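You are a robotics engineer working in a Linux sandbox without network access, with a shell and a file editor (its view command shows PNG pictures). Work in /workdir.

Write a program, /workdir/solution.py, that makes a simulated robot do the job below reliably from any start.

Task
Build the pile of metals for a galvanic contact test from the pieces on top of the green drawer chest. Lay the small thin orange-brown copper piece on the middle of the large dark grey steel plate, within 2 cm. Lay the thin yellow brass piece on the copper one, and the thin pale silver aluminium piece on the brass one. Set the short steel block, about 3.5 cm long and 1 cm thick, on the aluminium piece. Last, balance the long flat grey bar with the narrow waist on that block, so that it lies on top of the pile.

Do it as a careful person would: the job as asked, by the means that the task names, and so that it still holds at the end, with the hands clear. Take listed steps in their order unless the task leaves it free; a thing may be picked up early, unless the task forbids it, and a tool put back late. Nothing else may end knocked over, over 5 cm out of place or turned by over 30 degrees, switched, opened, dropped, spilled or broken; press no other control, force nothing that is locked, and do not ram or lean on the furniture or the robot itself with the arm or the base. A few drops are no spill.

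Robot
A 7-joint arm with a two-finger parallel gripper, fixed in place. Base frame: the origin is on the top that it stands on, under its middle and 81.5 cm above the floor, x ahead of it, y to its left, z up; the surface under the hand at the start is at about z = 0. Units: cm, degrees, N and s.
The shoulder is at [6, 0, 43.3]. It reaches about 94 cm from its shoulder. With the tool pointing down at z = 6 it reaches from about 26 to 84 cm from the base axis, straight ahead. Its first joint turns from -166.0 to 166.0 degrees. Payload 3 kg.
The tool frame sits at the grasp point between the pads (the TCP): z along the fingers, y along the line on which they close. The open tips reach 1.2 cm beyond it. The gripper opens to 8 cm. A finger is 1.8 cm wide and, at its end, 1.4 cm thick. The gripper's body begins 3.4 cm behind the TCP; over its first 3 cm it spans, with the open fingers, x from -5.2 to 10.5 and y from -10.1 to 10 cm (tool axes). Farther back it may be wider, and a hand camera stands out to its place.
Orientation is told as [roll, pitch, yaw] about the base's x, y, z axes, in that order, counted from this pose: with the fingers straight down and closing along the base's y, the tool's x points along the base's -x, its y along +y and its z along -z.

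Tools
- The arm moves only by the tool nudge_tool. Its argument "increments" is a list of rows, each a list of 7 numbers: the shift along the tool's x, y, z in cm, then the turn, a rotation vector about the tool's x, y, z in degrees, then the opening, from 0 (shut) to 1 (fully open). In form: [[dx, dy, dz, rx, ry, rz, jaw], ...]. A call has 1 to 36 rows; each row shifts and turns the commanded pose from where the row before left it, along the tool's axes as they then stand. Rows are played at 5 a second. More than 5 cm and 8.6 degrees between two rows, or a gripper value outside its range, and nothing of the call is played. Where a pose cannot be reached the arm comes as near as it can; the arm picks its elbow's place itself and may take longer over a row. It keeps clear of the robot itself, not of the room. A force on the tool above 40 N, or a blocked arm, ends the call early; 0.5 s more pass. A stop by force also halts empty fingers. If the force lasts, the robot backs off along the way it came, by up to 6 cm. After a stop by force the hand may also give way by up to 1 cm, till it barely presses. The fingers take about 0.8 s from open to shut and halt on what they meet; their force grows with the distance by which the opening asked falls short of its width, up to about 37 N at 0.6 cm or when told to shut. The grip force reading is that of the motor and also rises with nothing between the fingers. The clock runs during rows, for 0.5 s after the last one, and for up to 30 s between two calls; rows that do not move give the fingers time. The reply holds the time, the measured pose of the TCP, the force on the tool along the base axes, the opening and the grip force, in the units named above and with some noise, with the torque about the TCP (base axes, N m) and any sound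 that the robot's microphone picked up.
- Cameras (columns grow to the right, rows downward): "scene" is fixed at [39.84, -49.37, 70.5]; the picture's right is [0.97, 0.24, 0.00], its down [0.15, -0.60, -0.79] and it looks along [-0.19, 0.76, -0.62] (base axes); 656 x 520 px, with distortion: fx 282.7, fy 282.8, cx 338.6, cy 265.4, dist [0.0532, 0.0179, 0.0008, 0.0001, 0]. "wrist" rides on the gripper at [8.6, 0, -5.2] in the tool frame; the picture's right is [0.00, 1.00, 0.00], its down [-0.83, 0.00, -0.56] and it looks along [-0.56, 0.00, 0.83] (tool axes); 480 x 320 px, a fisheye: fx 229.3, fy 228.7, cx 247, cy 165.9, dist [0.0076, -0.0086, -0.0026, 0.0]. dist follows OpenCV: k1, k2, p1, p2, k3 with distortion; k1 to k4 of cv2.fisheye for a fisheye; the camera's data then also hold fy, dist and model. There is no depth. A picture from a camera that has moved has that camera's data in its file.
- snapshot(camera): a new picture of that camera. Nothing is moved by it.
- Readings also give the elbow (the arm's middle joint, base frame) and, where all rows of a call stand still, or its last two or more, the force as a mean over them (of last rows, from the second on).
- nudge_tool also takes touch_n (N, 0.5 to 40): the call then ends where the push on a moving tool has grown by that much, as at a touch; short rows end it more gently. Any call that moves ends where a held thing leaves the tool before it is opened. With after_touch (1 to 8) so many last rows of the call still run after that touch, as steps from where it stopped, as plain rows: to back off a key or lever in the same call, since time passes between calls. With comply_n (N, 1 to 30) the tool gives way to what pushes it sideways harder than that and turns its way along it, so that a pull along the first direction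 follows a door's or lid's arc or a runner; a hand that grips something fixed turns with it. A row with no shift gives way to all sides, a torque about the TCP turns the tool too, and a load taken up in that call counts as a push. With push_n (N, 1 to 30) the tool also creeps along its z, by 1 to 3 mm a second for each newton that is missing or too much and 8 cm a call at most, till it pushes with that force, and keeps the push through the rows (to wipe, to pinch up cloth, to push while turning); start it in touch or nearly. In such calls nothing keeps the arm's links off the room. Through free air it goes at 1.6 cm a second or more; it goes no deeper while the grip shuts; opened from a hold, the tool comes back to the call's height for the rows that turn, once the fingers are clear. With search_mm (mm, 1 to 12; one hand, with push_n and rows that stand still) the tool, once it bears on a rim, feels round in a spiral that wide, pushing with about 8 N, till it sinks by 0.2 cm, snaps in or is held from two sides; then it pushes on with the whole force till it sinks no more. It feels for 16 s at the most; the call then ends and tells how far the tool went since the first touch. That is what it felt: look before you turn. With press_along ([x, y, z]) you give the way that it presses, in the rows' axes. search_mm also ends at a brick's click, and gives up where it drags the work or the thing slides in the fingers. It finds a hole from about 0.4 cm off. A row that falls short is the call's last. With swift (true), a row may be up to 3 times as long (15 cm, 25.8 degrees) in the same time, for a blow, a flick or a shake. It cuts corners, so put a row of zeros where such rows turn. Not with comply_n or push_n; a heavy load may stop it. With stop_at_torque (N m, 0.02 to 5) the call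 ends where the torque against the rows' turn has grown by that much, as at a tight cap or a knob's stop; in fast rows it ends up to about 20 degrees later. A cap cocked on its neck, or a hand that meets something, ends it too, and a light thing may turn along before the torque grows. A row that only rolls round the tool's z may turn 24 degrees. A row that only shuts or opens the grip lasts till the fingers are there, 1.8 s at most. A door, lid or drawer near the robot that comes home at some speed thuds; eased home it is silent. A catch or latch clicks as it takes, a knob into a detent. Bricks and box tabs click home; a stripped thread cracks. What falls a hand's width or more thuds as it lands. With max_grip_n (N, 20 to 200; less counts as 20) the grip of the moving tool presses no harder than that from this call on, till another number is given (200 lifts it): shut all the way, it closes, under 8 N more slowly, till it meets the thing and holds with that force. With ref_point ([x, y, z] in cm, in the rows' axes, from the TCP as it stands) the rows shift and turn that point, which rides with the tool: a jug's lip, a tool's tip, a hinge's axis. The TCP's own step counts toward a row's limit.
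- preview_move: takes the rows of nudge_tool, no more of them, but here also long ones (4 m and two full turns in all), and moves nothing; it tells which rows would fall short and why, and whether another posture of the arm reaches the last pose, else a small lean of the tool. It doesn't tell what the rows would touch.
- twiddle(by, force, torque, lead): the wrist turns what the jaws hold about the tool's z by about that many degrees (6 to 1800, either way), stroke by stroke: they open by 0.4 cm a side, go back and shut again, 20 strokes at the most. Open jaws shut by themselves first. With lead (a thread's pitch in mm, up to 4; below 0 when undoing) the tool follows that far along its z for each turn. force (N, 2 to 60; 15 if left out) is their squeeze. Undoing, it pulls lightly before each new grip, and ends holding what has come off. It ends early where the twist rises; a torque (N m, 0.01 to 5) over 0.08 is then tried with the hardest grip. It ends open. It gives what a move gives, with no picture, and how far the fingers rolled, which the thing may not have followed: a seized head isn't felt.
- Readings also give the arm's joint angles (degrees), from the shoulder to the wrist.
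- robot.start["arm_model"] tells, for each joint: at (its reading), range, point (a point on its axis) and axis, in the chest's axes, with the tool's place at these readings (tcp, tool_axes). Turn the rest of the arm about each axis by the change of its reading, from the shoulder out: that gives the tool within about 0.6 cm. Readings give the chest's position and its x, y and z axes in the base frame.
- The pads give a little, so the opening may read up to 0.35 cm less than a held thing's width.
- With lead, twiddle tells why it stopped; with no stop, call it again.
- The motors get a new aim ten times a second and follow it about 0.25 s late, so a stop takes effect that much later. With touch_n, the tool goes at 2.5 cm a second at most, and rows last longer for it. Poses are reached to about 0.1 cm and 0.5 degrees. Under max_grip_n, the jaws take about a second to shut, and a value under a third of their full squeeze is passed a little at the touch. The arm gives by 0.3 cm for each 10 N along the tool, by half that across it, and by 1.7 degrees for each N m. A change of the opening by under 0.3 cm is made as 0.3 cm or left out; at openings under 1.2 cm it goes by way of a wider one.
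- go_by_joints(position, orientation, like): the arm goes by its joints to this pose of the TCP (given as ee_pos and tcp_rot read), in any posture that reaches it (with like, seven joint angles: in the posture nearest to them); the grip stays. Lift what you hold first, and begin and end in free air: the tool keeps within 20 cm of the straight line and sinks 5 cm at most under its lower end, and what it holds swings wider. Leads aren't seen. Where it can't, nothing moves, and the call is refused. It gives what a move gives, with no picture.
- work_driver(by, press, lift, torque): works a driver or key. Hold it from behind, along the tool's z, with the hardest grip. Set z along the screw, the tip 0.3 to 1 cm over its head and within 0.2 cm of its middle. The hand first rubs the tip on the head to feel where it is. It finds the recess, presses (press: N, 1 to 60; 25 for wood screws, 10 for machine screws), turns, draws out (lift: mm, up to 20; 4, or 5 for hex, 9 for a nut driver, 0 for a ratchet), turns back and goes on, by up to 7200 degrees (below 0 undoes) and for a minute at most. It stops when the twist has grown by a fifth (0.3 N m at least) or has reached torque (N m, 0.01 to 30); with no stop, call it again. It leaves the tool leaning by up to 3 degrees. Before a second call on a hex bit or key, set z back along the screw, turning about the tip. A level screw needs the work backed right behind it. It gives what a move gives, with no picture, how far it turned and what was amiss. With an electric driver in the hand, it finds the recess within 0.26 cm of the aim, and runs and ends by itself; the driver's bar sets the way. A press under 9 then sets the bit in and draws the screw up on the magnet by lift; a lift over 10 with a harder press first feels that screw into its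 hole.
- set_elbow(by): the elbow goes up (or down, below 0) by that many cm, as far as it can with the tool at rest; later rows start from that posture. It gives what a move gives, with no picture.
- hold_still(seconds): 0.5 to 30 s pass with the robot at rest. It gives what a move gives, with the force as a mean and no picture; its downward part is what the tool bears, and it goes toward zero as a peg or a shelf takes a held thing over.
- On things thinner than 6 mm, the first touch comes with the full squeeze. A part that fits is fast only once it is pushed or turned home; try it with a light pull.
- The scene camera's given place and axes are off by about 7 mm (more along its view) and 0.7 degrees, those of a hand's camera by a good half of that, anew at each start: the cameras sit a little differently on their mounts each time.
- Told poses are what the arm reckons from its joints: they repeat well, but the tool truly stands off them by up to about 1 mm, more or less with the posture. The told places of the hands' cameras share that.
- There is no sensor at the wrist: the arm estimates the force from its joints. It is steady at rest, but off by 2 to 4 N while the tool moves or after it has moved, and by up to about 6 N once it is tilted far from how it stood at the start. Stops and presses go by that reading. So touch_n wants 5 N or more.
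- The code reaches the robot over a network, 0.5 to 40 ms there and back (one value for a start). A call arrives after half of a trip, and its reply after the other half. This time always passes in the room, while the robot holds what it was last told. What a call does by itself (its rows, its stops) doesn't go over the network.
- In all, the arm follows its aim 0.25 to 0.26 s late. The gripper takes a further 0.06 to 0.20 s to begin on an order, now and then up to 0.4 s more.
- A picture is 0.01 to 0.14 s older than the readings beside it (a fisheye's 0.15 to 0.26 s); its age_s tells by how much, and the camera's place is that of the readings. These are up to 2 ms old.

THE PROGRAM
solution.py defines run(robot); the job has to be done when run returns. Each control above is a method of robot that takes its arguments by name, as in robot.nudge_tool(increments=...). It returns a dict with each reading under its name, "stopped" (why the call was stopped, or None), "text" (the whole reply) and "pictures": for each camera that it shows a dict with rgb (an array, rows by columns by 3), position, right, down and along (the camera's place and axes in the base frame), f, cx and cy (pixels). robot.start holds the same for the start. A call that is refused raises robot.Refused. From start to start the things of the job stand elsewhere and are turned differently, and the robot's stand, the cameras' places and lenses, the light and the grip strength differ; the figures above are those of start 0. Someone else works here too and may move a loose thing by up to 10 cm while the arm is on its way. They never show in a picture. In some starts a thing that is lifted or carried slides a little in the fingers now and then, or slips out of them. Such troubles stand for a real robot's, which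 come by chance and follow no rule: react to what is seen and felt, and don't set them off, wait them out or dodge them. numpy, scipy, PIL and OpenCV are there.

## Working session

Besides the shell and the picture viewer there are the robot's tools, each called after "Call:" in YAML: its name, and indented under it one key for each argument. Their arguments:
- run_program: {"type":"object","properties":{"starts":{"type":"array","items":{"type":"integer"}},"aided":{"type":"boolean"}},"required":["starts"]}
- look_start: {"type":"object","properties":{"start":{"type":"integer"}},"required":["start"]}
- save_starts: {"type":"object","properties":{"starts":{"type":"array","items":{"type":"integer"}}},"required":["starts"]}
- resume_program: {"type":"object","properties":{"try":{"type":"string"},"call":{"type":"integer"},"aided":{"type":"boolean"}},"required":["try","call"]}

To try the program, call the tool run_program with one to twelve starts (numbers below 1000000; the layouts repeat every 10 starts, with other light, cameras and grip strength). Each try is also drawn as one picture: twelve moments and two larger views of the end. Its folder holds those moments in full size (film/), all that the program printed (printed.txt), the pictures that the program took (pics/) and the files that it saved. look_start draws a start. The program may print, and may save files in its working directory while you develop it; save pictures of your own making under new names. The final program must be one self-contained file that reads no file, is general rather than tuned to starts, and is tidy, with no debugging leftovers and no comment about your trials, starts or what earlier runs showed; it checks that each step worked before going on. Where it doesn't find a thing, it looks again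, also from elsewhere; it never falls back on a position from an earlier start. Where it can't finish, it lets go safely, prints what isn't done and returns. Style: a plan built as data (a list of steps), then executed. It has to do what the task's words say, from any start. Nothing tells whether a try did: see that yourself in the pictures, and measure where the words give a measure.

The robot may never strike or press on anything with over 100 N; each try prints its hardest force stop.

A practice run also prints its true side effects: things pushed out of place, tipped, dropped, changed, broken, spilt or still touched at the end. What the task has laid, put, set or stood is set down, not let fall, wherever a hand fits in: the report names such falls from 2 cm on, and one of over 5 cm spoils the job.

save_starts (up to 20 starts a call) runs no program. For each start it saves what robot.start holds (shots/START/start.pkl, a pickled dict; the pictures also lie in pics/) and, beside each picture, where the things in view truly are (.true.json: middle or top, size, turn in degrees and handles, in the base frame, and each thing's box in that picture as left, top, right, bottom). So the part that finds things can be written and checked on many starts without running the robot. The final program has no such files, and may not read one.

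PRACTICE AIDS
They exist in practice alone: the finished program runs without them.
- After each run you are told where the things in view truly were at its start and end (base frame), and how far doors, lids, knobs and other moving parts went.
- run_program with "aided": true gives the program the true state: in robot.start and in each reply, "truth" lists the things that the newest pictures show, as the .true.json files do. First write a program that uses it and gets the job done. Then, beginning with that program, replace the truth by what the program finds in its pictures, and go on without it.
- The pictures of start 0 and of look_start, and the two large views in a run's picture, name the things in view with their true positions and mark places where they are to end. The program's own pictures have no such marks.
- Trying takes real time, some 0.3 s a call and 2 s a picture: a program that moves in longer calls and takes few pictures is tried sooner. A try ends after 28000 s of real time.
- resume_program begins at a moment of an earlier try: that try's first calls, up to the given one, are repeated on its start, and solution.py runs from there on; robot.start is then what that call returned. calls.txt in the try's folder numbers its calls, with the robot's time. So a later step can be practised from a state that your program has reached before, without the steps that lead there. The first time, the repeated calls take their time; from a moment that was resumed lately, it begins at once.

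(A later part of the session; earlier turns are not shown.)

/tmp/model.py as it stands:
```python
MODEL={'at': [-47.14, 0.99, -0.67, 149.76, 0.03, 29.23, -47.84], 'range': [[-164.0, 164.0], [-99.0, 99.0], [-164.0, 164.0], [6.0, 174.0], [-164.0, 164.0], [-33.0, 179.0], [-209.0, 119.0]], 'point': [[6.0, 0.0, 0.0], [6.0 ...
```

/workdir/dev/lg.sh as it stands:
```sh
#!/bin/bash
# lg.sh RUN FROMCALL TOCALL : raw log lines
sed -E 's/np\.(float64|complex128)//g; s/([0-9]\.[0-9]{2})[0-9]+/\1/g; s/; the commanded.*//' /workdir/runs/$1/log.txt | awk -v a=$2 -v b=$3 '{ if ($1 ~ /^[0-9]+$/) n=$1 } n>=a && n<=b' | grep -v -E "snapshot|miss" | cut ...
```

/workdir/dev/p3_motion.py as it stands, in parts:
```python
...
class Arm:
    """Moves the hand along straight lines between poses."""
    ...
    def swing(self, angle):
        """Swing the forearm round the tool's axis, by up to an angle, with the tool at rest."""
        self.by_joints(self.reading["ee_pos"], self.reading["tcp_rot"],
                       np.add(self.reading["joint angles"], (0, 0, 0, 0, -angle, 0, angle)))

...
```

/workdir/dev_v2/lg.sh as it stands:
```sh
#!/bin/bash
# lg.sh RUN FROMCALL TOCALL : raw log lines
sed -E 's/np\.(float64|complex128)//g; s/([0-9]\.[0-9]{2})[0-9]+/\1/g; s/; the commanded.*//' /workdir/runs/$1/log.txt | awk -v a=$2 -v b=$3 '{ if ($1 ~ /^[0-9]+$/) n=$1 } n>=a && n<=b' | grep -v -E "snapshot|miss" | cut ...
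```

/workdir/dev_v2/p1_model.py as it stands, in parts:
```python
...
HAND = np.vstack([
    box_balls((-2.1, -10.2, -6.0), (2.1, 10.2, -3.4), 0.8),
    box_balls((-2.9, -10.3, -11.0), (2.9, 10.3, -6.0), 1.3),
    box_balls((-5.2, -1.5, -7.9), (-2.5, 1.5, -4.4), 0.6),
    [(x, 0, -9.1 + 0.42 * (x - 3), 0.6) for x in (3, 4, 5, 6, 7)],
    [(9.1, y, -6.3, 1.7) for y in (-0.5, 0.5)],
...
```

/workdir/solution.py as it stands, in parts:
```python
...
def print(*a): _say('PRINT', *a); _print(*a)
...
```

Call:
run_program:
  starts: [300,301,303,304,305,306,307,308,309,313,314,316]

```text
start 300: the program ran to its end; ended at 581 s after 434 calls; force stops 0; side effects: none; picture: runs/029_start300/film.png
truly, at the start (base frame, cm): copper coupon middle [48.1, 35.9, 0.2], turned -45.0 degrees; mould base plate middle [8.6, 35.6, 0.4], turned -3.0 degrees; brass coupon middle [36.3, 20.1, 0.2], turned -119.0 degrees; aluminium coupon middle [26.6, 9.1, 0.2], turned -99.0 degrees; gauge block middle [15.2, 45.6, 0.5], turned 49.0 degrees; tensile bar middle [34.1, 44.6, 0.2], turned 142.0 degrees; tape measure middle [24.4, 48.2, 3.3], turned 144.0 degrees; specimen archive drawer A2 middle [46.3, 39.4, -11.1], slid to 0.0 (shut 0.0, open 33.5)
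truly, at the end (base frame, cm): mould base plate middle [8.6, 35.6, 0.4], turned -3.0 degrees; aluminium coupon middle [8.6, 35.7, 1.5], turned 178.0 degrees; gauge block middle [8.7, 35.7, 2.2], turned 179.0 degrees; tensile bar middle [8.6, 35.7, 2.9], turned 178.0 degrees; tape measure middle [24.4, 48.2, 3.3], turned 144.0 degrees; specimen archive drawer A2 middle [46.3, 39.4, -11.1], slid to 0.0 (shut 0.0, open 33.5)
truly, parts that move: specimen archive drawer A2 slides from 0 (shut) to 335 (open) mm: 0 at the start, 0 to 0 on the way, 0 at the end; specimen archive drawer A1 slides from 0 (shut) to 335 (open) mm: 0 at the start, 0 to 0 on the way, 0 at the end; specimen archive drawer A4 slides from 0 (shut) to 335 (open) mm: 0 at the start, 0 to 0 on the way, 0 at the end; specimen archive drawer A3 slides from 0 (shut) to 335 (open) mm: 0 at the start, 0 to 0 on the way, 0 at the end; specimen archive drawer A5 slides from 0 (shut) to 335 (open) mm: 0 at the start, 0 to 0 on the way, 0 at the end
Looking again: the fingers did not close on the copper piece.
Looking again: stopped in row 4: the held thing left the tool; the commanded pose is now the measured one.
Looking again: stopped in row 15: the held thing left the tool; the commanded pose is now the measured one.
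The copper piece lies on the steel plate.
The brass piece lies on the copper piece.
The aluminium piece lies on the brass piece.
Looking again: the steel block needs a better grip.
The steel block lies on the aluminium piece.
The flat bar lies on the steel block.

start 301: the program ran to its end; ended at 445 s after 356 calls; force stops 0; side effects: none; picture: runs/029_start301/film.png
truly, at the start (base frame, cm): copper coupon middle [34.4, -8.3, 0.2], turned -90.0 degrees; mould base plate middle [52.5, 16.8, 0.4], turned 171.0 degrees; brass coupon middle [46.0, -8.8, 0.2], turned -146.0 degrees; aluminium coupon middle [35.7, 12.1, 0.2], turned -32.0 degrees; gauge block middle [25.7, -5.1, 0.5], turned 143.0 degrees; tensile bar middle [63.4, -7.8, 0.2], turned -46.0 degrees; tape measure middle [72.6, -12.7, 3.3], turned -43.0 degrees; specimen archive drawer A2 middle [60.6, -4.9, -11.1], slid to 0.0 (shut 0.0, open 33.5)
truly, at the end (base frame, cm): mould base plate middle [52.5, 16.8, 0.4], turned 171.0 degrees; brass coupon middle [52.7, 16.8, 1.2], turned -99.0 degrees; aluminium coupon middle [52.8, 17.0, 1.5], turned -99.0 degrees; gauge block middle [52.8, 17.0, 2.2], turned 80.0 degrees; tensile bar middle [52.7, 16.8, 2.9], turned 80.0 degrees; tape measure middle [72.6, -12.7, 3.3], turned -43.0 degrees; specimen archive drawer A2 middle [60.6, -4.9, -11.1], slid to 0.0 (shut 0.0, open 33.5)
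truly, parts that move: specimen archive drawer A2 slides from 0 (shut) to 335 (open) mm: 0 at the start, 0 to 0 on the way, 0 at the end; specimen archive drawer A4 slides from 0 (shut) to 335 (open) mm: 0 at the start, 0 to 0 on the way, 0 at the end; specimen archive drawer A1 slides from 0 (shut) to 335 (open) mm: 0 at the start, 0 to 0 on the way, 0 at the end; specimen archive drawer A3 slides from 0 (shut) to 335 (open) mm: 0 at the start, 0 to 0 on the way, 0 at the end; specimen archive drawer A5 slides from 0 (shut) to 335 (open) mm: 0 at the start, 0 to 0 on the way, 0 at the end; specimen archive drawer A6 slides from 0 (shut) to 335 (open) mm: 0 at the start, 0 to 0 on the way, 0 at the end
Looking again: stopped in row 3: the held thing left the tool; the commanded pose is now the measured one.
The copper piece lies on the steel plate.
Looking again: the fingers did not close on the brass piece.
The brass piece lies on the copper piece.
The aluminium piece lies on the brass piece.
The steel block lies on the aluminium piece.
The flat bar lies on the steel block.

start 303: the program ran to its end; ended at 288 s after 221 calls; force stops 0; side effects: none; picture: runs/029_start303/film.png
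truly, at the start (base frame, cm): copper coupon middle [45.7, -10.3, 0.2], turned -90.0 degrees; mould base plate middle [29.6, 9.7, 0.4], turned -17.0 degrees; brass coupon middle [30.1, -9.2, 0.2], turned -75.0 degrees; aluminium coupon middle [27.6, -1.6, 0.2], turned 3.0 degrees; gauge block middle [49.8, 24.8, 0.5], turned 45.0 degrees; tensile bar middle [60.9, 18.6, 0.2], turned 37.0 degrees; specimen archive drawer A2 middle [60.6, 0.1, -11.1], slid to 0.0 (shut 0.0, open 33.5); steel coupon middle [60.0, -5.4, -12.5], turned 35.0 degrees; tape measure middle [67.0, 27.0, 3.3], turned 39.0 degrees; specimen archive drawer A4 middle [60.6, 0.1, -22.5], slid to 0.0 (shut 0.0, open 33.5)
truly, at the end (base frame, cm): mould base plate middle [29.6, 9.7, 0.4], turned -17.0 degrees; aluminium coupon middle [29.6, 9.6, 1.5], turned -18.0 degrees; gauge block middle [29.7, 9.6, 2.2], turned 162.0 degrees; tensile bar middle [29.7, 9.6, 2.9], turned -17.0 degrees; tape measure middle [67.0, 27.0, 3.3], turned 39.0 degrees; specimen archive drawer A2 middle [60.6, 0.1, -11.1], slid to 0.0 (shut 0.0, open 33.5); steel coupon middle [60.0, -5.4, -12.5], turned 35.0 degrees
truly, parts that move: specimen archive drawer A2 slides from 0 (shut) to 335 (open) mm: 0 at the start, 0 to 0 on the way, 0 at the end; specimen archive drawer A4 slides from 0 (shut) to 335 (open) mm: 0 at the start, 0 to 0 on the way, 0 at the end; specimen archive drawer A1 slides from 0 (shut) to 335 (open) mm: 0 at the start, 0 to 0 on the way, 0 at the end; specimen archive drawer A3 slides from 0 (shut) to 335 (open) mm: 0 at the start, 0 to 0 on the way, 0 at the end; specimen archive drawer A6 slides from 0 (shut) to 335 (open) mm: 0 at the start, 0 to 0 on the way, 0 at the end; specimen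 archive drawer A5 slides from 0 (shut) to 335 (open) mm: 0 at the start, 0 to 0 on the way, 0 at the end
The copper piece lies on the steel plate.
The brass piece lies on the copper piece.
The aluminium piece lies on the brass piece.
The steel block lies on the aluminium piece.
The flat bar lies on the steel block.

start 304: the program ran to its end; ended at 568 s after 447 calls; force stops 0; side effects: none; picture: runs/029_start304/film.png
truly, at the start (base frame, cm): copper coupon middle [37.6, -11.2, 0.2], turned -90.0 degrees; mould base plate middle [43.6, 20.9, 0.4], turned -147.0 degrees; brass coupon middle [29.0, -15.6, 0.2], turned 134.0 degrees; aluminium coupon middle [26.9, -1.6, 0.2], turned 146.0 degrees; gauge block middle [27.0, 22.1, 0.5], turned -166.0 degrees; tensile bar middle [51.5, -4.9, 0.2], turned 161.0 degrees; tape measure middle [41.1, -4.7, 3.3], turned 164.0 degrees; specimen archive drawer A2 middle [60.6, -4.9, -11.1], slid to 0.0 (shut 0.0, open 33.5)
truly, at the end (base frame, cm): mould base plate middle [43.6, 20.9, 0.4], turned -147.0 degrees; brass coupon middle [43.8, 20.9, 1.2], turned -167.0 degrees; aluminium coupon middle [43.8, 20.9, 1.5], turned 103.0 degrees; gauge block middle [43.9, 21.0, 2.2], turned -168.0 degrees; tensile bar middle [43.9, 20.9, 2.9], turned 58.0 degrees; tape measure middle [41.1, -4.7, 3.3], turned 164.0 degrees; specimen archive drawer A2 middle [60.6, -4.9, -11.1], slid to 0.0 (shut 0.0, open 33.5)
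truly, parts that move: specimen archive drawer A2 slides from 0 (shut) to 335 (open) mm: 0 at the start, 0 to 0 on the way, 0 at the end; specimen archive drawer A4 slides from 0 (shut) to 335 (open) mm: 0 at the start, 0 to 0 on the way, 0 at the end; specimen archive drawer A1 slides from 0 (shut) to 335 (open) mm: 0 at the start, 0 to 0 on the way, 0 at the end; specimen archive drawer A3 slides from 0 (shut) to 335 (open) mm: 0 at the start, 0 to 0 on the way, 0 at the end; specimen archive drawer A6 slides from 0 (shut) to 335 (open) mm: 0 at the start, 0 to 0 on the way, 0 at the end; specimen archive drawer A5 slides from 0 (shut) to 335 (open) mm: 0 at the start, 0 to 0 on the way, 0 at the end
Looking again: stopped in row 5: the held thing left the tool; the commanded pose is now the measured one.
The copper piece lies on the steel plate.
Looking again: stopped in row 6: the held thing left the tool; the commanded pose is now the measured one.
The brass piece lies on the copper piece.
The aluminium piece lies on the brass piece.
Looking again: stopped in row 4: the held thing left the tool; the commanded pose is now the measured one.
The steel block lies on the aluminium piece.
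The flat bar lies on the steel block.

start 305: the program ran to its end; ended at 373 s after 287 calls; force stops 0; side effects: none; picture: runs/029_start305/film.png
truly, at the start (base frame, cm): copper coupon middle [59.2, 49.4, 0.2], turned -45.0 degrees; mould base plate middle [32.1, 45.7, 0.4], turned 90.0 degrees; brass coupon middle [24.1, 17.5, 0.2], turned -96.0 degrees; aluminium coupon middle [21.6, 38.1, 0.2], turned 32.0 degrees; gauge block middle [10.6, 19.9, 0.5], turned -131.0 degrees; tensile bar middle [39.4, 61.7, 0.2], turned 163.0 degrees; wiring sheet middle [-23.7, 56.0, 31.9], its own corners [[-41.2, 60.7, 32.1], [-22.4, 38.1, 30.0], [-6.6, 51.8, 28.5], [-25.0, 74.1, 32.3]], 100% lying open; tape measure middle [29.0, 61.6, 3.3], turned 166.0 degrees
truly, at the end (base frame, cm): copper coupon middle [32.1, 45.4, 0.9], turned -90.0 degrees; mould base plate middle [32.1, 45.7, 0.4], turned 90.0 degrees; aluminium coupon middle [32.1, 45.7, 1.5], turned 90.0 degrees; gauge block middle [32.1, 45.6, 2.2], turned -89.0 degrees; tensile bar middle [32.1, 45.4, 2.9], turned 90.0 degrees; tape measure middle [29.0, 61.6, 3.3], turned 166.0 degrees; specimen archive drawer A2 middle [46.3, 39.4, -11.1], slid to 0.0 (shut 0.0, open 33.5)
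truly, parts that move: specimen archive drawer A2 slides from 0 (shut) to 335 (open) mm: 0 at the start, 0 to 0 on the way, 0 at the end; specimen archive drawer A1 slides from 0 (shut) to 335 (open) mm: 0 at the start, 0 to 0 on the way, 0 at the end
The copper piece lies on the steel plate.
The brass piece lies on the copper piece.
The aluminium piece lies on the brass piece.
Looking again: the steel block needs a better grip.
The steel block lies on the aluminium piece.
The flat bar lies on the steel block.

start 306: the program ran to its end; ended at 491 s after 409 calls; force stops 1, the hardest at 40 N; side effects: none; picture: runs/029_start306/film.png
truly, at the start (base frame, cm): copper coupon middle [74.2, -8.8, 0.2], turned -90.0 degrees; mould base plate middle [50.7, -11.0, 0.4], turned -1.0 degrees; brass coupon middle [25.7, 2.4, 0.2], turned -34.0 degrees; aluminium coupon middle [27.6, 8.4, 0.2], turned 9.0 degrees; gauge block middle [35.4, 1.8, 0.5], turned 17.0 degrees; tensile bar middle [73.1, 13.6, 0.2], turned 57.0 degrees; specimen archive drawer A2 middle [60.6, -4.9, -11.1], slid to 0.0 (shut 0.0, open 33.5)
truly, at the end (base frame, cm): copper coupon middle [50.7, -11.1, 0.9], turned 179.0 degrees; mould base plate middle [50.7, -11.0, 0.4], turned -1.0 degrees; brass coupon middle [50.6, -11.2, 1.2], turned 0.0 degrees; aluminium coupon middle [50.5, -11.4, 1.5], turned -1.0 degrees; gauge block middle [50.6, -11.6, 2.2], turned -1.0 degrees; tensile bar middle [50.5, -11.5, 2.9], turned -2.0 degrees; tape measure middle [75.8, 23.6, 3.3], turned 59.0 degrees; specimen archive drawer A2 middle [60.6, -4.9, -11.1], slid to 0.0 (shut 0.0, open 33.5)
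truly, parts that move: specimen archive drawer A2 slides from 0 (shut) to 335 (open) mm: 0 at the start, 0 to 0 on the way, 0 at the end; specimen archive drawer A4 slides from 0 (shut) to 335 (open) mm: 0 at the start, 0 to 0 on the way, 0 at the end; specimen archive drawer A6 slides from 0 (shut) to 335 (open) mm: 0 at the start, 0 to 0 on the way, 0 at the end; specimen archive drawer A1 slides from 0 (shut) to 335 (open) mm: 0 at the start, 0 to 0 on the way, 0 at the end; specimen archive drawer A3 slides from 0 (shut) to 335 (open) mm: 0 at the start, 0 to 0 on the way, 0 at the end; specimen archive drawer A5 slides from 0 (shut) to 335 (open) mm: 0 at the start, 0 to 0 on the way, 0 at the end
The copper piece lies on the steel plate.
Looking again: stopped in row 5: the held thing left the tool; the commanded pose is now the measured one.
The brass piece lies on the copper piece.
Looking again: stopped in row 5: the held thing left the tool; the commanded pose is now the measured one.
The aluminium piece lies on the brass piece.
Looking again: stopped in row 4: the held thing left the tool; the commanded pose is now the measured one.
The steel block lies on the aluminium piece.
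The flat bar lies on the steel block.

start 307: the program ran to its end; ended at 318 s after 255 calls; force stops 0; side effects: none; picture: runs/029_start307/film.png
truly, at the start (base frame, cm): copper coupon middle [50.6, -56.1, 0.2], turned -135.0 degrees; mould base plate middle [40.7, -20.8, 0.4], turned 142.0 degrees; brass coupon middle [5.2, -21.8, 0.2], turned -145.0 degrees; aluminium coupon middle [14.7, -34.6, 0.2], turned -140.0 degrees; gauge block middle [33.7, -32.0, 0.5], turned 169.0 degrees; tensile bar middle [54.8, -40.3, 0.2], turned 147.0 degrees; tape measure middle [44.8, -37.6, 3.3], turned 150.0 degrees; specimen archive drawer A2 middle [39.4, -46.3, -11.1], slid to 0.0 (shut 0.0, open 33.5); specimen archive drawer A1 middle [4.6, -11.5, -11.1], slid to 0.0 (shut 0.0, open 33.5)
truly, at the end (base frame, cm): mould base plate middle [40.7, -20.8, 0.4], turned 142.0 degrees; aluminium coupon middle [40.7, -20.8, 1.5], turned 141.0 degrees; gauge block middle [40.7, -20.8, 2.2], turned 141.0 degrees; tensile bar middle [40.6, -20.7, 2.9], turned -40.0 degrees; tape measure middle [44.8, -37.6, 3.3], turned 150.0 degrees; specimen archive drawer A2 middle [39.4, -46.3, -11.1], slid to 0.0 (shut 0.0, open 33.5)
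truly, parts that move: specimen archive drawer A2 slides from 0 (shut) to 335 (open) mm: 0 at the start, 0 to 0 on the way, 0 at the end; specimen archive drawer A1 slides from 0 (shut) to 335 (open) mm: 0 at the start, 0 to 0 on the way, 0 at the end; specimen archive drawer A4 slides from 0 (shut) to 335 (open) mm: 0 at the start, 0 to 0 on the way, 0 at the end; specimen archive drawer A3 slides from 0 (shut) to 335 (open) mm: 0 at the start, 0 to 0 on the way, 0 at the end; specimen archive drawer A5 slides from 0 (shut) to 335 (open) mm: 0 at the start, 0 to 0 on the way, 0 at the end; specimen archive drawer A6 slides from 0 (shut) to 335 (open) mm: 0 at the start, 0 to 0 on the way, 0 at the end
The copper piece lies on the steel plate.
The brass piece lies on the copper piece.
The aluminium piece lies on the brass piece.
The steel block lies on the aluminium piece.
The flat bar lies on the steel block.

start 308: the program ran to its end; ended at 292 s after 226 calls; force stops 0; side effects: none; picture: runs/029_start308/film.png
truly, at the start (base frame, cm): copper coupon middle [59.0, 45.2, 0.2], turned -45.0 degrees; mould base plate middle [23.5, 39.0, 0.4], turned -146.0 degrees; brass coupon middle [43.0, 25.7, 0.2], turned -173.0 degrees; aluminium coupon middle [27.8, 3.6, 0.2], turned -92.0 degrees; gauge block middle [34.7, 26.9, 0.5], turned 176.0 degrees; tensile bar middle [44.4, 64.7, 0.2], turned -2.0 degrees; specimen archive drawer A2 middle [46.3, 39.4, -11.1], slid to 0.0 (shut 0.0, open 33.5); tape measure middle [54.4, 67.4, 3.3], turned 0.0 degrees
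truly, at the end (base frame, cm): mould base plate middle [23.5, 39.0, 0.4], turned -146.0 degrees; aluminium coupon middle [23.7, 38.9, 1.5], turned 33.0 degrees; tensile bar middle [23.7, 39.0, 2.9], turned 33.0 degrees; specimen archive drawer A2 middle [46.3, 39.4, -11.1], slid to 0.0 (shut 0.0, open 33.5); tape measure middle [54.4, 67.4, 3.3], turned 0.0 degrees
truly, parts that move: specimen archive drawer A2 slides from 0 (shut) to 335 (open) mm: 0 at the start, 0 to 0 on the way, 0 at the end; specimen archive drawer A4 slides from 0 (shut) to 335 (open) mm: 0 at the start, 0 to 0 on the way, 0 at the end; specimen archive drawer A1 slides from 0 (shut) to 335 (open) mm: 0 at the start, 0 to 0 on the way, 0 at the end; specimen archive drawer A6 slides from 0 (shut) to 335 (open) mm: 0 at the start, 0 to 0 on the way, 0 at the end; specimen archive drawer A3 slides from 0 (shut) to 335 (open) mm: 0 at the start, 0 to 0 on the way, 0 at the end; specimen archive drawer A5 slides from 0 (shut) to 335 (open) mm: 0 at the start, 0 to 0 on the way, 0 at the end
The copper piece lies on the steel plate.
The brass piece lies on the copper piece.
The aluminium piece lies on the brass piece.
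The steel block lies on the aluminium piece.
The flat bar lies on the steel block.

start 309: the program ran to its end; ended at 974 s after 834 calls; force stops 0; side effects: none; picture: runs/029_start309/film.png
truly, at the start (base frame, cm): copper coupon middle [39.9, -61.4, 0.2], turned -135.0 degrees; mould base plate middle [30.9, -47.0, 0.4], turned 171.0 degrees; brass coupon middle [30.8, -24.2, 0.2], turned -165.0 degrees; aluminium coupon middle [15.1, -18.8, 0.2], turned -21.0 degrees; gauge block middle [24.3, -6.9, 0.5], turned 75.0 degrees; tensile bar middle [38.0, -31.4, 0.2], turned -178.0 degrees; tape measure middle [28.2, -34.8, 3.3], turned -176.0 degrees
truly, at the end (base frame, cm): copper coupon middle [30.8, -47.1, 0.9], turned -99.0 degrees; mould base plate middle [30.9, -47.0, 0.4], turned 171.0 degrees; brass coupon middle [30.7, -47.1, 1.2], turned -98.0 degrees; aluminium coupon middle [30.6, -47.0, 1.5], turned 81.0 degrees; gauge block middle [30.5, -47.0, 2.2], turned 81.0 degrees; tensile bar middle [30.4, -47.0, 2.9], turned 81.0 degrees; tape measure middle [28.2, -34.8, 3.3], turned -176.0 degrees; specimen archive drawer A2 middle [39.4, -46.3, -11.1], slid to 0.0 (shut 0.0, open 33.5)
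truly, parts that move: specimen archive drawer A2 slides from 0 (shut) to 335 (open) mm: 0 at the start, 0 to 0 on the way, 0 at the end; specimen archive drawer A4 slides from 0 (shut) to 335 (open) mm: 0 at the start, 0 to 0 on the way, 0 at the end; specimen archive drawer A6 slides from 0 (shut) to 335 (open) mm: 0 at the start, 0 to 0 on the way, 0 at the end; specimen archive drawer A1 slides from 0 (shut) to 335 (open) mm: 0 at the start, 0 to 0 on the way, 0 at the end; specimen archive drawer A3 slides from 0 (shut) to 335 (open) mm: 0 at the start, 0 to 0 on the way, 0 at the end
Looking again: stopped in row 4: the held thing left the tool; the commanded pose is now the measured one.
Looking again: the fingers did not close on the copper piece.
The copper piece lies on the steel plate.
Looking again: stopped in row 4: the held thing left the tool; the commanded pose is now the measured one.
The brass piece lies on the copper piece.
Looking again: stopped in row 3: the held thing left the tool; the commanded pose is now the measured one.
Looking again: the aluminium piece slipped out of the fingers.
Looking again: stopped in row 7: the held thing left the tool; the commanded pose is now the measured one.
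The aluminium piece lies on the brass piece.
Looking again: the steel block needs a better grip.
Looking again: stopped in row 3: the held thing left the tool; the commanded pose is now the measured one.
Looking again: stopped in row 1: the held thing left the tool; the commanded pose is now the measured one.
The steel block lies on the aluminium piece.
Looking again: stopped in row 4: the held thing left the tool; the commanded pose is now the measured one.
The flat bar lies on the steel block.

start 313: the program ran to its end; ended at 339 s after 252 calls; force stops 0; side effects: none; picture: runs/029_start313/film.png
truly, at the start (base frame, cm): copper coupon middle [45.7, -10.3, 0.2], turned -90.0 degrees; mould base plate middle [29.6, 9.7, 0.4], turned -17.0 degrees; brass coupon middle [30.1, -9.2, 0.2], turned -75.0 degrees; aluminium coupon middle [27.6, -1.6, 0.2], turned 3.0 degrees; gauge block middle [49.8, 24.8, 0.5], turned 45.0 degrees; tensile bar middle [60.9, 18.6, 0.2], turned 37.0 degrees; tape measure middle [67.0, 27.0, 3.3], turned 39.0 degrees; specimen archive drawer A2 middle [60.6, 0.1, -11.1], slid to 0.0 (shut 0.0, open 33.5); steel coupon middle [54.1, -5.7, -12.5], turned -63.0 degrees
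truly, at the end (base frame, cm): mould base plate middle [29.6, 9.7, 0.4], turned -17.0 degrees; aluminium coupon middle [29.7, 9.9, 1.5], turned -61.0 degrees; gauge block middle [29.7, 9.5, 2.2], turned 118.0 degrees; tensile bar middle [29.8, 9.6, 2.9], turned 118.0 degrees; tape measure middle [67.0, 27.0, 3.3], turned 39.0 degrees; specimen archive drawer A2 middle [60.6, 0.1, -11.1], slid to 0.0 (shut 0.0, open 33.5); steel coupon middle [54.1, -5.7, -12.5], turned -63.0 degrees
truly, parts that move: specimen archive drawer A2 slides from 0 (shut) to 335 (open) mm: 0 at the start, 0 to 0 on the way, 0 at the end; specimen archive drawer A4 slides from 0 (shut) to 335 (open) mm: 0 at the start, 0 to 0 on the way, 0 at the end; specimen archive drawer A1 slides from 0 (shut) to 335 (open) mm: 0 at the start, 0 to 0 on the way, 0 at the end; specimen archive drawer A6 slides from 0 (shut) to 335 (open) mm: 0 at the start, 0 to 0 on the way, 0 at the end; specimen archive drawer A3 slides from 0 (shut) to 335 (open) mm: 0 at the start, 0 to 0 on the way, 0 at the end; specimen archive drawer A5 slides from 0 (shut) to 335 (open) mm: 0 at the start, 0 to 0 on the way, 0 at the end
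Looking again: the copper piece is no longer where it was.
The copper piece lies on the steel plate.
The brass piece lies on the copper piece.
The aluminium piece lies on the brass piece.
The steel block lies on the aluminium piece.
The flat bar lies on the steel block.

start 314: the program ran to its end; ended at 511 s after 419 calls; force stops 0; side effects: none; picture: runs/029_start314/film.png
truly, at the start (base frame, cm): copper coupon middle [37.6, -11.2, 0.2], turned -90.0 degrees; mould base plate middle [43.6, 20.9, 0.4], turned -147.0 degrees; brass coupon middle [29.0, -15.6, 0.2], turned 134.0 degrees; aluminium coupon middle [26.9, -1.6, 0.2], turned 146.0 degrees; gauge block middle [27.0, 22.1, 0.5], turned -166.0 degrees; tensile bar middle [51.5, -4.9, 0.2], turned 161.0 degrees; specimen archive drawer A2 middle [60.6, -4.8, -11.1], slid to 0.0 (shut 0.0, open 33.5); tape measure middle [41.1, -4.7, 3.3], turned 164.0 degrees; specimen archive drawer A4 middle [60.6, -4.8, -22.5], slid to 0.0 (shut 0.0, open 33.5)
truly, at the end (base frame, cm): mould base plate middle [43.6, 20.9, 0.4], turned -147.0 degrees; aluminium coupon middle [43.7, 20.8, 1.5], turned 102.0 degrees; gauge block middle [43.6, 20.9, 2.2], turned -168.0 degrees; tensile bar middle [43.6, 20.7, 2.9], turned 57.0 degrees; tape measure middle [41.1, -4.7, 3.3], turned 164.0 degrees; specimen archive drawer A2 middle [60.6, -4.8, -11.1], slid to 0.0 (shut 0.0, open 33.5)
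truly, parts that move: specimen archive drawer A2 slides from 0 (shut) to 335 (open) mm: 0 at the start, 0 to 0 on the way, 0 at the end; specimen archive drawer A4 slides from 0 (shut) to 335 (open) mm: 0 at the start, 0 to 0 on the way, 0 at the end; specimen archive drawer A1 slides from 0 (shut) to 335 (open) mm: 0 at the start, 0 to 0 on the way, 0 at the end; specimen archive drawer A3 slides from 0 (shut) to 335 (open) mm: 0 at the start, 0 to 0 on the way, 0 at the end; specimen archive drawer A6 slides from 0 (shut) to 335 (open) mm: 0 at the start, 0 to 0 on the way, 0 at the end; specimen archive drawer A5 slides from 0 (shut) to 335 (open) mm: 0 at the start, 0 to 0 on the way, 0 at the end
Looking again: the steel plate is not to be seen.
Looking again: the forearm does not get clear of the wall.
The copper piece lies on the steel plate.
The brass piece lies on the copper piece.
The aluminium piece lies on the brass piece.
The steel block lies on the aluminium piece.
The flat bar lies on the steel block.

start 316: the program ran to its end; ended at 377 s after 326 calls; force stops 1, the hardest at 40 N; side effects: none; picture: runs/029_start316/film.png
truly, at the start (base frame, cm): copper coupon middle [74.2, -8.8, 0.2], turned -90.0 degrees; mould base plate middle [50.7, -11.0, 0.4], turned -1.0 degrees; brass coupon middle [25.7, 2.4, 0.2], turned -34.0 degrees; aluminium coupon middle [27.6, 8.4, 0.2], turned 9.0 degrees; gauge block middle [35.4, 1.8, 0.5], turned 17.0 degrees; tensile bar middle [73.1, 13.6, 0.2], turned 57.0 degrees; specimen archive drawer A2 middle [60.6, -4.9, -11.1], slid to 0.0 (shut 0.0, open 33.5); steel coupon middle [54.1, -10.7, -12.5], turned -63.0 degrees; steel coupon middle [60.0, -10.4, -12.5], turned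 35.0 degrees; steel coupon middle [46.5, -10.9, -12.5], turned 80.0 degrees; tape measure middle [75.8, 23.6, 3.3], turned 59.0 degrees
truly, at the end (base frame, cm): copper coupon middle [50.7, -11.1, 1.0], turned 180.0 degrees; mould base plate middle [50.7, -11.0, 0.4], turned -1.0 degrees; brass coupon middle [20.9, 4.5, 0.2], turned -27.0 degrees; aluminium coupon middle [27.6, 8.4, 0.2], turned 9.0 degrees; gauge block middle [35.4, 1.8, 0.5], turned 17.0 degrees; tensile bar middle [73.1, 13.6, 0.2], turned 57.0 degrees; specimen archive drawer A2 middle [60.6, -4.9, -11.1], slid to 0.0 (shut 0.0, open 33.5); steel coupon middle [54.1, -10.7, -12.5], turned -63.0 degrees; steel coupon middle [46.5, -10.9, -12.5], turned 80.0 degrees; steel coupon middle [60.0, -10.4, -12.5], turned 35.0 degrees; tape measure middle [75.8, 23.6, 3.3], turned 59.0 degrees; steel coupon middle [26.8, -10.8, -12.5], turned 71.0 degrees; specimen archive drawer A4 middle [60.6, -4.9, -22.5], slid to 0.0 (shut 0.0, open 33.5)
truly, parts that move: specimen archive drawer A2 slides from 0 (shut) to 335 (open) mm: 0 at the start, 0 to 0 on the way, 0 at the end; specimen archive drawer A4 slides from 0 (shut) to 335 (open) mm: 0 at the start, 0 to 0 on the way, 0 at the end; specimen archive drawer A6 slides from 0 (shut) to 335 (open) mm: 0 at the start, 0 to 0 on the way, 0 at the end; specimen archive drawer A1 slides from 0 (shut) to 335 (open) mm: 0 at the start, 0 to 0 on the way, 0 at the end; specimen archive drawer A3 slides from 0 (shut) to 335 (open) mm: 0 at the start, 0 to 0 on the way, 0 at the end; specimen archive drawer A5 slides from 0 (shut) to 335 (open) mm: 0 at the start, 0 to 0 on the way, 0 at the end
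Looking again: stopped in row 8: the held thing left the tool; the commanded pose is now the measured one.
Looking again: stopped in row 8: the held thing left the tool; the commanded pose is now the measured one.
The copper piece lies on the steel plate.
Looking again: the fingers did not close on the brass piece.
Looking again: stopped in row 4: the held thing left the tool; the commanded pose is now the measured one.
Looking again: the arm did not get to where it was sent.
Looking again: the arm did not get to where it was sent.
Looking again: the arm did not get to where it was sent.
Looking again: the arm did not get to where it was sent.
Looking again: the arm did not get to where it was sent.
Looking again: the arm did not get to where it was sent.
Looking again: the arm did not get to where it was sent.
Looking again: the arm did not get to where it was sent.
Looking again: the arm did not get to where it was sent.
Looking again: the arm did not get to where it was sent.
Looking again: the arm did not get to where it was sent.
Looking again: the arm did not get to where it was sent.
Not done: the brass piece is not on the copper piece.
Not done: the aluminium piece is not on the brass piece.
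Not done: the steel block is not on the aluminium piece.
Not done: the flat bar is not on the steel block.
```

```bash
cd /workdir/dev; n=$(grep -n -m1 "did not get" ../runs/029_start316/log.txt | cut -d: -f1); sed -n "$((n-22)),$((n+14))p" ../runs/029_start316/log.txt | sed -E 's/np\.(float64|complex128)//g; s/([0-9]\.[0-9]{2})[0-9]+/\1/g' | cut -c1-185; grep -h "40 N" ../runs/029_start3{06,16}/log.txt | cut -c1-200
```

```text
STOCK copper (50.57 -11.12 y-0.0 z0.80) 
STOCK brass p(20.90 4.61 y153.2 z0.00) 
298 go_by 0  [30.88, 2.16, 7.58] [0.3, 0.1, -163.2] F [-0.1, 0.7, 0.9] w 7.99 0.0 [-12, 29, 2, 152, -135, 2, -72] wall 24.9  t 355.0  
299 go_by 0  [30.87, 2.14, 7.58] [0.2, 0.1, -163.2] F [0.5, -0.4, 0.6] w 7.99 0.0 [-5, 30, -1, 149, -146, -1, -57] wall 22.2  t 356.0  
300 go_by 0  [30.87, 2.15, 7.58] [0.3, 0.0, -163.2] F [0.5, -0.3, 0.6] w 7.99 0.1 [-4, 30, -2, 149, -146, -1, -57] wall 22.1  t 356.8  
301 go_by 0  [30.88, 2.15, 7.58] [0.3, 0.0, -163.2] F [0.6, -0.4, 0.6] w 7.99 0.0 [-4, 30, -2, 149, -146, -1, -57] wall 22.1  t 357.5  
302 nudge 2  [35.15, 1.91, 9.14] [0.1, -0.1, -163.2] F [-0.6, 0.1, 0.0] w 7.99 0.1 [6, 30, -12, 143, -142, -10, -59] wall 18.9  t 358.4  
303 go_by 0  [35.11, 1.92, 9.15] [0.1, 0.0, -163.2] F [-0.3, 0.0, 0.1] w 7.99 0.1 [6, 30, -12, 143, -142, -9, -59] wall 18.9  t 359.3  
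304 go_by 0  [35.11, 1.92, 9.15] [0.1, 0.0, -163.2] F [-0.3, 0.0, 0.1] w 7.99 0.0 [6, 30, -12, 143, -142, -9, -59] wall 18.9  t 360.1  
305 nudge 2  [39.35, 1.69, 10.74] [0.1, -0.1, -163.2] F [-1.1, -0.3, 0.5] w 7.99 0.0 [16, 32, -21, 136, -142, -18, -56] wall 15.6  t 361.0  
306 go_by 0  [39.33, 1.67, 10.76] [0.1, 0.0, -163.2] F [-0.4, 0.2, 0.7] w 7.99 0.1 [14, 32, -18, 135, -148, -17, -49] wall 16.1  t 361.9  
307 go_by 0  [39.33, 1.68, 10.75] [0.1, 0.0, -163.2] F [-0.4, 0.3, 0.7] w 7.99 0.2 [14, 32, -18, 135, -148, -17, -49] wall 16.1  t 362.6  
308 go_by 0  [39.33, 1.68, 10.75] [0.1, 0.0, -163.2] F [-0.4, 0.2, 0.6] w 7.99 0.2 [14, 32, -18, 135, -148, -17, -49] wall 16.1  t 363.4  
309 nudge 2  [43.58, 1.44, 12.36] [0.1, -0.1, -163.2] F [-1.0, -0.3, 1.1] w 7.99 0.0 [18, 34, -23, 127, -149, -24, -47] wall 14.3  t 364.3  
311 snapshot
   FIT copper (50.61 -11.14 y-0.5 z0.80) score 0.90 orange moved 0.03 
   NEAR copper (50.61 -11.14 y-0.5 z0.80) score 0.90 orange moved 0.03 
   SEARCH steel p(50.61 -11.01 y-0.5 z0.00) 0.85 0.0s
HOLD brass piece Hold(angle=180, tilt=30, offset=(-0.19+0j), height=(1.53), span=(2.5), opening=(4.5), awkward=True) [0. 0. 3. 0. 0.]
312 go_by 0  [43.62, 1.41, 12.4] [0.1, 0.0, -163.2] F [-0.9, 0.0, 0.2] w 7.99 0.1 [16, 34, -19, 126, -153, -24, -42] wall 14.9  t 366.8  
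313 nudge 2  [47.71, 2.26, 16.28] [0.0, 0.0, -164.7] F [-1.3, -0.1, -0.2] w 7.99 0.0 [21, 34, -25, 118, -154, -33, -37] wall 12.8  t 367.7  
314 nudge 2  [48.55, 2.37, 16.96] [0.0, 0.3, -164.8] F [-0.2, -0.3, 0.9] w 7.99 0.0 [15, 33, -16, 116, -164, -33, -28] wall 14.5  t 368.5  
PRINT Looking again: the arm did not get to where it was sent.
315 nudge 2  [48.96, 2.5, 17.32] [0.3, 1.1, -165.1] F [0.1, -0.6, -0.3] w 7.99 0.1 [16, 32, -17, 116, -164, -33, -27] wall 14.3  t 369.3  
PRINT Looking again: the arm did not get to where it was sent.
316 nudge 2  [49.25, 2.59, 17.64] [0.3, 1.1, -165.1] F [-0.5, 0.0, -0.4] w 7.99 0.0 [16, 32, -17, 115, -164, -33, -27] wall 14.2  t 370.0  
PRINT Looking again: the arm did not get to where it was sent.
317 nudge 2  [49.44, 2.6, 17.8] [0.3, 1.9, -165.6] F [-0.2, 0.5, -0.2] w 7.99 0.0 [16, 32, -17, 116, -163, -33, -27] wall 14.3  t 370.7  
PRINT Looking again: the arm did not get to where it was sent.
318 nudge 2  [49.7, 2.69, 17.97] [0.3, 1.8, -165.6] F [-0.6, -0.6, -0.4] w 7.99 0.0 [16, 32, -17, 115, -163, -33, -26] wall 14.2  t 371.5  
PRINT Looking again: the arm did not get to where it was sent.
319 nudge 2  [49.9, 2.76, 18.23] [0.3, 2.6, -165.6] F [-1.5, -0.6, -1.0] w 7.99 0.1 [16, 32, -17, 115, -163, -33, -27] wall 14.3  t 372.2  
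PRINT Looking again: the arm did not get to where it was sent.
320 nudge 2  [50.03, 2.78, 18.3] [0.3, 2.5, -165.6] F [-1.4, 0.3, -0.2] w 7.99 0.1 [16, 32, -17, 115, -163, -33, -27] wall 14.3  t 373.0  
PRINT Looking again: the arm did not get to where it was sent.
321 nudge 2  [50.27, 2.8, 18.52] [0.3, 3.2, -165.6] F [-1.6, 0.0, -0.4] w 7.99 0.0 [16, 31, -17, 115, -163, -33, -27] wall 14.4  t 373.7  
PRINT Looking again: the arm did not get to where it was sent.
69 nudge 9 touch [25.55, 2.38, 1.43] [0.0, 15.9, -34.0] F [-1.1, 1.6, -0.3] w 4.47 0.0 [-14, 43, 7, 167, -8, -16, 33] wall 18.3  t 92.7 stopped in row 7: the force on the tool passed its limit at 40 N
254 nudge 9 touch [21.16, 4.32, 1.53] [0.0, 30.2, -34.1] F [0.1, -0.4, 2.1] w 4.47 0.0 [-28, 45, 10, 166, -26, -1, 42] wall 21.0  t 305.5 stopped in row 5: the force on the tool passed its limit at 40
```

```bash
cd /workdir/dev; ./lg.sh 029_start316 250 298 150 | grep -v -E "SEARCH|STOCK|NEAR"
```

```text
250 nudge 1  [30.34, 14.98, 13.0] [-0.1, 0.1, -34.3] F [-1.1, 0.2, -0.1] w 4.47 0.1 [31, 12, 0, 173, -2, -4, 67] wall 7.5  t 299.2  
251 nudge 7  [30.38, 3.48, 5.55] [0.6, 25.4, -48.3] F [0.3, 0.0, 0.9] w 4.47 0.0 [-44, 36, 26, 163, -20, 7, 50] wall 21.8  t 301.1  
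252 nudge 5  [21.18, 4.3, 4.63] [-0.4, 30.0, -34.9] F [-0.1, -1.0, 1.3] w 4.47 0.0 [-33, 38, 15, 170, -26, 3, 43] wall 21.0  t 302.7  
253 nudge 4  [21.2, 4.32, 1.93] [0.1, 30.2, -34.1] F [-2.1, -2.1, 2.1] w 4.47 0.0 [-28, 44, 11, 166, -26, -1, 42] wall 21.0  t 304.0  
254 nudge 9 touch [21.16, 4.32, 1.53] [0.0, 30.2, -34.1] F [0.1, -0.4, 2.1] w 4.47 0.0 [-28, 45, 10, 166, -26, -1, 42] wall 21.0  t 305.5 stopped in r
255 nudge 1  [21.17, 4.32, 1.63] [0.1, 30.1, -34.1] F [-0.7, -1.0, 1.4] w 4.47 0.1 [-28, 45, 10, 166, -26, -1, 42] wall 21.0  t 306.2  
256 nudge 2  [21.16, 4.32, 1.62] [0.1, 30.2, -34.1] F [-0.9, -1.0, 1.5] w 2.38 28.1 [-28, 45, 10, 166, -26, -1, 42] wall 21.0  t 307.4  
257 nudge 2  [21.16, 4.32, 2.0] [0.1, 30.1, -34.1] F [-0.8, -1.7, -1.1] w 2.38 27.8 [-28, 44, 11, 166, -26, -1, 42] wall 21.0  t 308.3  
258 nudge 4  [21.19, 4.39, 4.53] [0.0, 30.1, -34.2] F [-0.5, -1.9, -1.8] w 0.0 17.8 [-33, 38, 15, 170, -26, 3, 42] wall 21.0  t 309.9 stopped in row 4
PRINT Looking again: stopped in row 4: the held thing left the tool
259 nudge 10  [56.12, 3.86, 23.99] [-0.2, 0.1, -34.0] F [-0.7, 1.1, 0.7] w 0.0 17.8 [-40, 15, 43, 136, -19, 34, 52] wall 16.6  t 312.4  
260 nudge 2  [56.12, 3.83, 23.99] [-0.1, 0.0, -34.1] F [-0.6, 0.6, 0.7] w 7.99 0.1 [-40, 15, 43, 136, -19, 34, 52] wall 16.6  t 314.1  
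261 go_by 0  [56.13, 3.84, 24.0] [-0.1, -0.1, -74.9] F [-1.5, -0.4, -0.1] w 7.99 0.0 [7, 11, -3, 137, 1, 32, 79] wall 14.2  t 316.2  
262 nudge 2  [52.42, 5.91, 22.99] [0.0, -0.2, -74.8] F [0.9, -0.4, 1.4] w 7.99 0.0 [9, 8, -2, 144, 0, 28, 82] wall 12.7  t 317.2  
263 nudge 2  [48.68, 7.77, 22.04] [0.4, 0.2, -74.8] F [0.7, -0.3, 0.8] w 7.99 0.1 [11, 5, 0, 150, 1, 24, 85] wall 11.4  t 318.1  
264 nudge 2  [44.99, 9.86, 21.03] [-0.3, 0.2, -74.8] F [0.8, 0.2, 1.0] w 7.99 0.0 [13, 3, 1, 156, 0, 22, 89] wall 9.9  t 319.0  
267 nudge 2  [50.64, 9.81, 21.0] [-0.2, -0.1, -74.8] F [-1.6, 0.5, 1.0] w 7.99 0.0 [12, 10, 0, 146, 0, 25, 88] wall 9.7  t 321.0  
268 nudge 2  [56.02, 9.86, 21.01] [0.1, 0.3, -74.8] F [-0.3, -0.6, 0.0] w 7.99 0.1 [11, 16, 0, 136, 0, 28, 86] wall 9.5  t 321.9  
269 nudge 2  [61.67, 9.93, 21.06] [0.2, -0.1, -75.3] F [-0.9, -0.3, 0.6] w 7.99 0.0 [11, 22, 0, 124, 0, 33, 85] wall 9.2  t 322.8  
270 nudge 2  [67.29, 9.8, 20.97] [-0.1, 0.2, -74.9] F [-0.6, -0.2, 0.1] w 7.99 0.0 [10, 30, -1, 112, 1, 39, 83] wall 9.1  t 323.8  
273 nudge 3  [66.71, 8.36, 20.94] [0.2, -0.1, -52.2] F [-1.1, 1.3, 0.7] w 7.99 0.0 [5, 29, 3, 114, -2, 37, 62] wall 10.7  t 326.0  
274 nudge 3  [66.05, 6.94, 21.04] [-0.3, 0.2, -29.7] F [-0.2, 0.8, 0.4] w 7.99 0.0 [0, 28, 7, 115, -5, 38, 40] wall 12.2  t 327.2  
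275 nudge 3  [65.61, 5.33, 21.0] [0.1, 0.2, -7.6] F [0.5, 1.9, 1.3] w 7.99 0.1 [-5, 27, 10, 116, -8, 37, 18] wall 13.9  t 328.3  
276 nudge 4  [65.0, 3.83, 20.97] [-0.2, -0.2, 15.2] F [-0.5, 1.1, 0.1] w 7.99 0.1 [-10, 27, 14, 118, -11, 36, -4] wall 15.5  t 329.6  
279 nudge 6  [44.95, 3.78, 21.03] [-0.2, -0.3, 15.0] F [1.3, -0.1, 0.8] w 7.99 0.0 [-13, 1, 18, 158, -2, 20, -8] wall 14.7  t 332.4  
282 nudge 13  [45.09, -4.14, 20.98] [0.3, -0.3, 105.6] F [0.0, 2.3, 0.5] w 7.99 0.0 [-20, 2, 14, 157, -1, 21, -111] wall 20.8  t 336.6  
285 nudge 5  [61.74, -2.61, 21.04] [0.2, 0.0, 105.4] F [-1.3, 0.2, 1.0] w 7.99 0.0 [-18, 23, 15, 125, -11, 33, -101] wall 20.8  t 339.2  
286 nudge 2  [67.25, -2.17, 21.13] [-0.5, 0.0, 104.9] F [-0.6, -0.1, 0.0] w 7.99 0.0 [-16, 30, 15, 114, -12, 38, -99] wall 20.6  t 340.1  
289 nudge 12  [60.57, 3.9, 20.97] [0.0, -0.3, -167.8] F [1.1, -0.7, 1.7] w 7.99 0.0 [-30, 25, 33, 127, -24, 35, -172] wall 17.1  t 344.1  
292 nudge 5  [42.76, 3.81, 20.93] [-0.1, 0.5, -166.1] F [-0.3, -0.5, 0.9] w 7.99 0.1 [-40, -2, 47, 162, 5, 19, -191] wall 14.1  t 346.8  
295 nudge 9  [30.8, 2.18, 7.56] [0.3, 0.1, -163.2] F [1.3, -0.3, 1.9] w 7.99 0.0 [-20, 29, 8, 154, -127, 5, -83] wall 27.9  t 352.2  
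   FIT brass p(20.90 4.61 y153.2 z0.00) score 0.61 yellow moved 0.19 
298 go_by 0  [30.88, 2.16, 7.58] [0.3, 0.1, -163.2] F [-0.1, 0.7, 0.9] w 7.99 0.0 [-12, 29, 2, 152, -135, 2, -72] wall 24.9  t 355.0  
```

```bash
cd /workdir/dev; cat > u4.py <<'EOF'
from off import *
exec(open('/tmp/model.py').read())
def fk(q):
    marks = np.array(MODEL['tcp']) + np.vstack([np.zeros(3), np.eye(3)*(-1,1,-1)])
    for at, point, axis, angle in reversed(list(zip(MODEL['at'], MODEL['point'], MODEL['axis'], q))):
        axis = np.array(axis) / np.linalg.norm(axis)
        marks = point + Rotation.from_rotvec(axis * (angle - at), degrees=True).apply(marks - point)
    return marks[0]+(0,0,43.3),(marks[1:]-marks[0]).T
for a,b in (([-20,29,8,154,-127,5,-83],[4,12,0,136,0,33,-191]),([15,33,-16,116,-164,-33,-28],[4,12,0,136,0,33,-191]),([-4,30,-2,149,-146,-1,-57],[4,12,0,136,0,33,-191])):
    print()
    for q in np.linspace(a,b,7):
        p,R=fk(q); print(p.round(1),'tilt %.0f'%np.degrees(np.arccos(-R[2,2])),'lowest %.1f'%((HAND[:,:3]@R.T+p)[:,2]-HAND[:,3]).min())
EOF
python u4.py
cat p1_model.py p2_vision.py p3_motion.py p4_job.py > /workdir/solution.py; cat >> /workdir/solution.py <<'EOF'

def run(robot):
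    arm = Arm(robot)
    def show(tag):
        r = arm.reading
        print(tag, r['ee_pos'], np.round(r['joint angles']).tolist(), 'swivel %.0f' % arm.swivel, r['clock'], (r['stopped'] or '')[:60])
    show('start')
    for by in (-30,) * 6:
        try:
            arm.swing(by); show(by)
        except robot.Refused as e: print(by, e)
EOF
```

```text
[30.8  2.5  7.6] tilt 0 lowest 10.9
[37.9  1.3  8.5] tilt 8 lowest 10.5
[44.  -0.1 10.6] tilt 14 lowest 11.5
[48.8 -1.  13.4] tilt 17 lowest 14.0
[52.2 -1.  16.6] tilt 15 lowest 17.4
[54.5  0.5 19.9] tilt 10 lowest 21.7
[56.3  3.5 23.4] tilt 1 lowest 26.8

[48.5  2.3 16.9] tilt 0 lowest 20.3
[54.1  9.4 18. ] tilt 17 lowest 20.2
[60.2 11.7 21. ] tilt 28 lowest 22.6
[64.4  9.8 23.7] tilt 32 lowest 24.3
[64.9  6.  24.8] tilt 27 lowest 24.9
[61.8  3.1 24.4] tilt 16 lowest 25.4
[56.3  3.5 23.4] tilt 1 lowest 26.8

[31.   2.   7.5] tilt 0 lowest 10.9
[38.9  3.2  8.7] tilt 10 lowest 10.7
[45.9  2.8 11.1] tilt 17 lowest 11.8
[51.   1.7 14.2] tilt 19 lowest 14.3
[54.1  0.9 17.4] tilt 18 lowest 17.7
[55.6  1.3 20.4] tilt 11 lowest 21.9
[56.3  3.5 23.4] tilt 1 lowest 26.8
```

Call:
resume_program:
  try: "029_start316"
  call: 295
  aided: true

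```text
start 316: the program ran to its end; ended at 357 s after 6 calls; force stops 1, the hardest at 40 N; side effects: none; picture: runs/030_start316/film.png
truly, at the start (base frame, cm): copper coupon middle [74.2, -8.8, 0.2], turned -90.0 degrees; mould base plate middle [50.7, -11.0, 0.4], turned -1.0 degrees; brass coupon middle [25.7, 2.4, 0.2], turned -34.0 degrees; aluminium coupon middle [27.6, 8.4, 0.2], turned 9.0 degrees; gauge block middle [35.4, 1.8, 0.5], turned 17.0 degrees; tensile bar middle [73.1, 13.6, 0.2], turned 57.0 degrees; specimen archive drawer A2 middle [60.6, -4.9, -11.1], slid to 0.0 (shut 0.0, open 33.5); steel coupon middle [54.1, -10.7, -12.5], turned -63.0 degrees; steel coupon middle [60.0, -10.4, -12.5], turned 35.0 degrees; steel coupon middle [46.5, -10.9, -12.5], turned 80.0 degrees; tape measure middle [75.8, 23.6, 3.3], turned 59.0 degrees
truly, at the end (base frame, cm): copper coupon middle [50.7, -11.1, 1.0], turned 180.0 degrees; mould base plate middle [50.7, -11.0, 0.4], turned -1.0 degrees; brass coupon middle [20.9, 4.5, 0.2], turned -27.0 degrees; aluminium coupon middle [27.6, 8.4, 0.2], turned 9.0 degrees; gauge block middle [35.4, 1.8, 0.5], turned 17.0 degrees; tensile bar middle [73.1, 13.6, 0.2], turned 57.0 degrees; steel coupon middle [26.8, -10.8, -12.5], turned 71.0 degrees; steel coupon middle [18.6, -11.0, -12.5], turned 34.0 degrees; specimen archive drawer A1 middle [11.4, -4.8, -11.1], slid to 0.0 (shut 0.0, open 33.5); steel coupon middle [46.5, -10.9, -12.5], turned 80.0 degrees; steel coupon middle [10.8, -10.5, -12.5], turned -44.0 degrees; steel coupon middle [54.1, -10.7, -12.5], turned -63.0 degrees; specimen archive drawer A2 middle [60.6, -4.9, -11.1], slid to 0.0 (shut 0.0, open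 33.5); specimen archive drawer A3 middle [11.4, -4.8, -22.5], slid to 0.0 (shut 0.0, open 33.5); steel coupon middle [60.0, -10.4, -12.5], turned 35.0 degrees; steel coupon middle [-3.8, -10.7, -12.5], turned 0.0 degrees
truly, parts that move: specimen archive drawer A2 slides from 0 (shut) to 335 (open) mm: 0 at the start, 0 to 0 on the way, 0 at the end; specimen archive drawer A4 slides from 0 (shut) to 335 (open) mm: 0 at the start, 0 to 0 on the way, 0 at the end; specimen archive drawer A6 slides from 0 (shut) to 335 (open) mm: 0 at the start, 0 to 0 on the way, 0 at the end; specimen archive drawer A1 slides from 0 (shut) to 335 (open) mm: 0 at the start, 0 to 0 on the way, 0 at the end; specimen archive drawer A3 slides from 0 (shut) to 335 (open) mm: 0 at the start, 0 to 0 on the way, 0 at the end; specimen archive drawer A5 slides from 0 (shut) to 335 (open) mm: 0 at the start, 0 to 0 on the way, 0 at the end
start [30.81, 2.17, 7.55] [-20.0, 29.0, 8.0, 154.0, -127.0, 5.0, -83.0] swivel 109 352.2 
-30 [30.86, 2.19, 7.56] [-22.0, 29.0, 9.0, 154.0, -125.0, 6.0, -86.0] swivel 106 353.0 
-30 [30.87, 2.19, 7.58] [-22.0, 29.0, 9.0, 154.0, -125.0, 6.0, -86.0] swivel 106 353.7 
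-30 [30.87, 2.19, 7.58] [-22.0, 29.0, 9.0, 154.0, -125.0, 6.0, -86.0] swivel 106 354.5 
-30 [30.87, 2.19, 7.58] [-22.0, 29.0, 9.0, 154.0, -125.0, 6.0, -86.0] swivel 106 355.2 
-30 [30.87, 2.19, 7.58] [-22.0, 29.0, 9.0, 154.0, -125.0, 6.0, -86.0] swivel 106 355.9 
-30 [30.87, 2.19, 7.58] [-22.0, 29.0, 9.0, 154.0, -125.0, 6.0, -86.0] swivel 106 356.6
```

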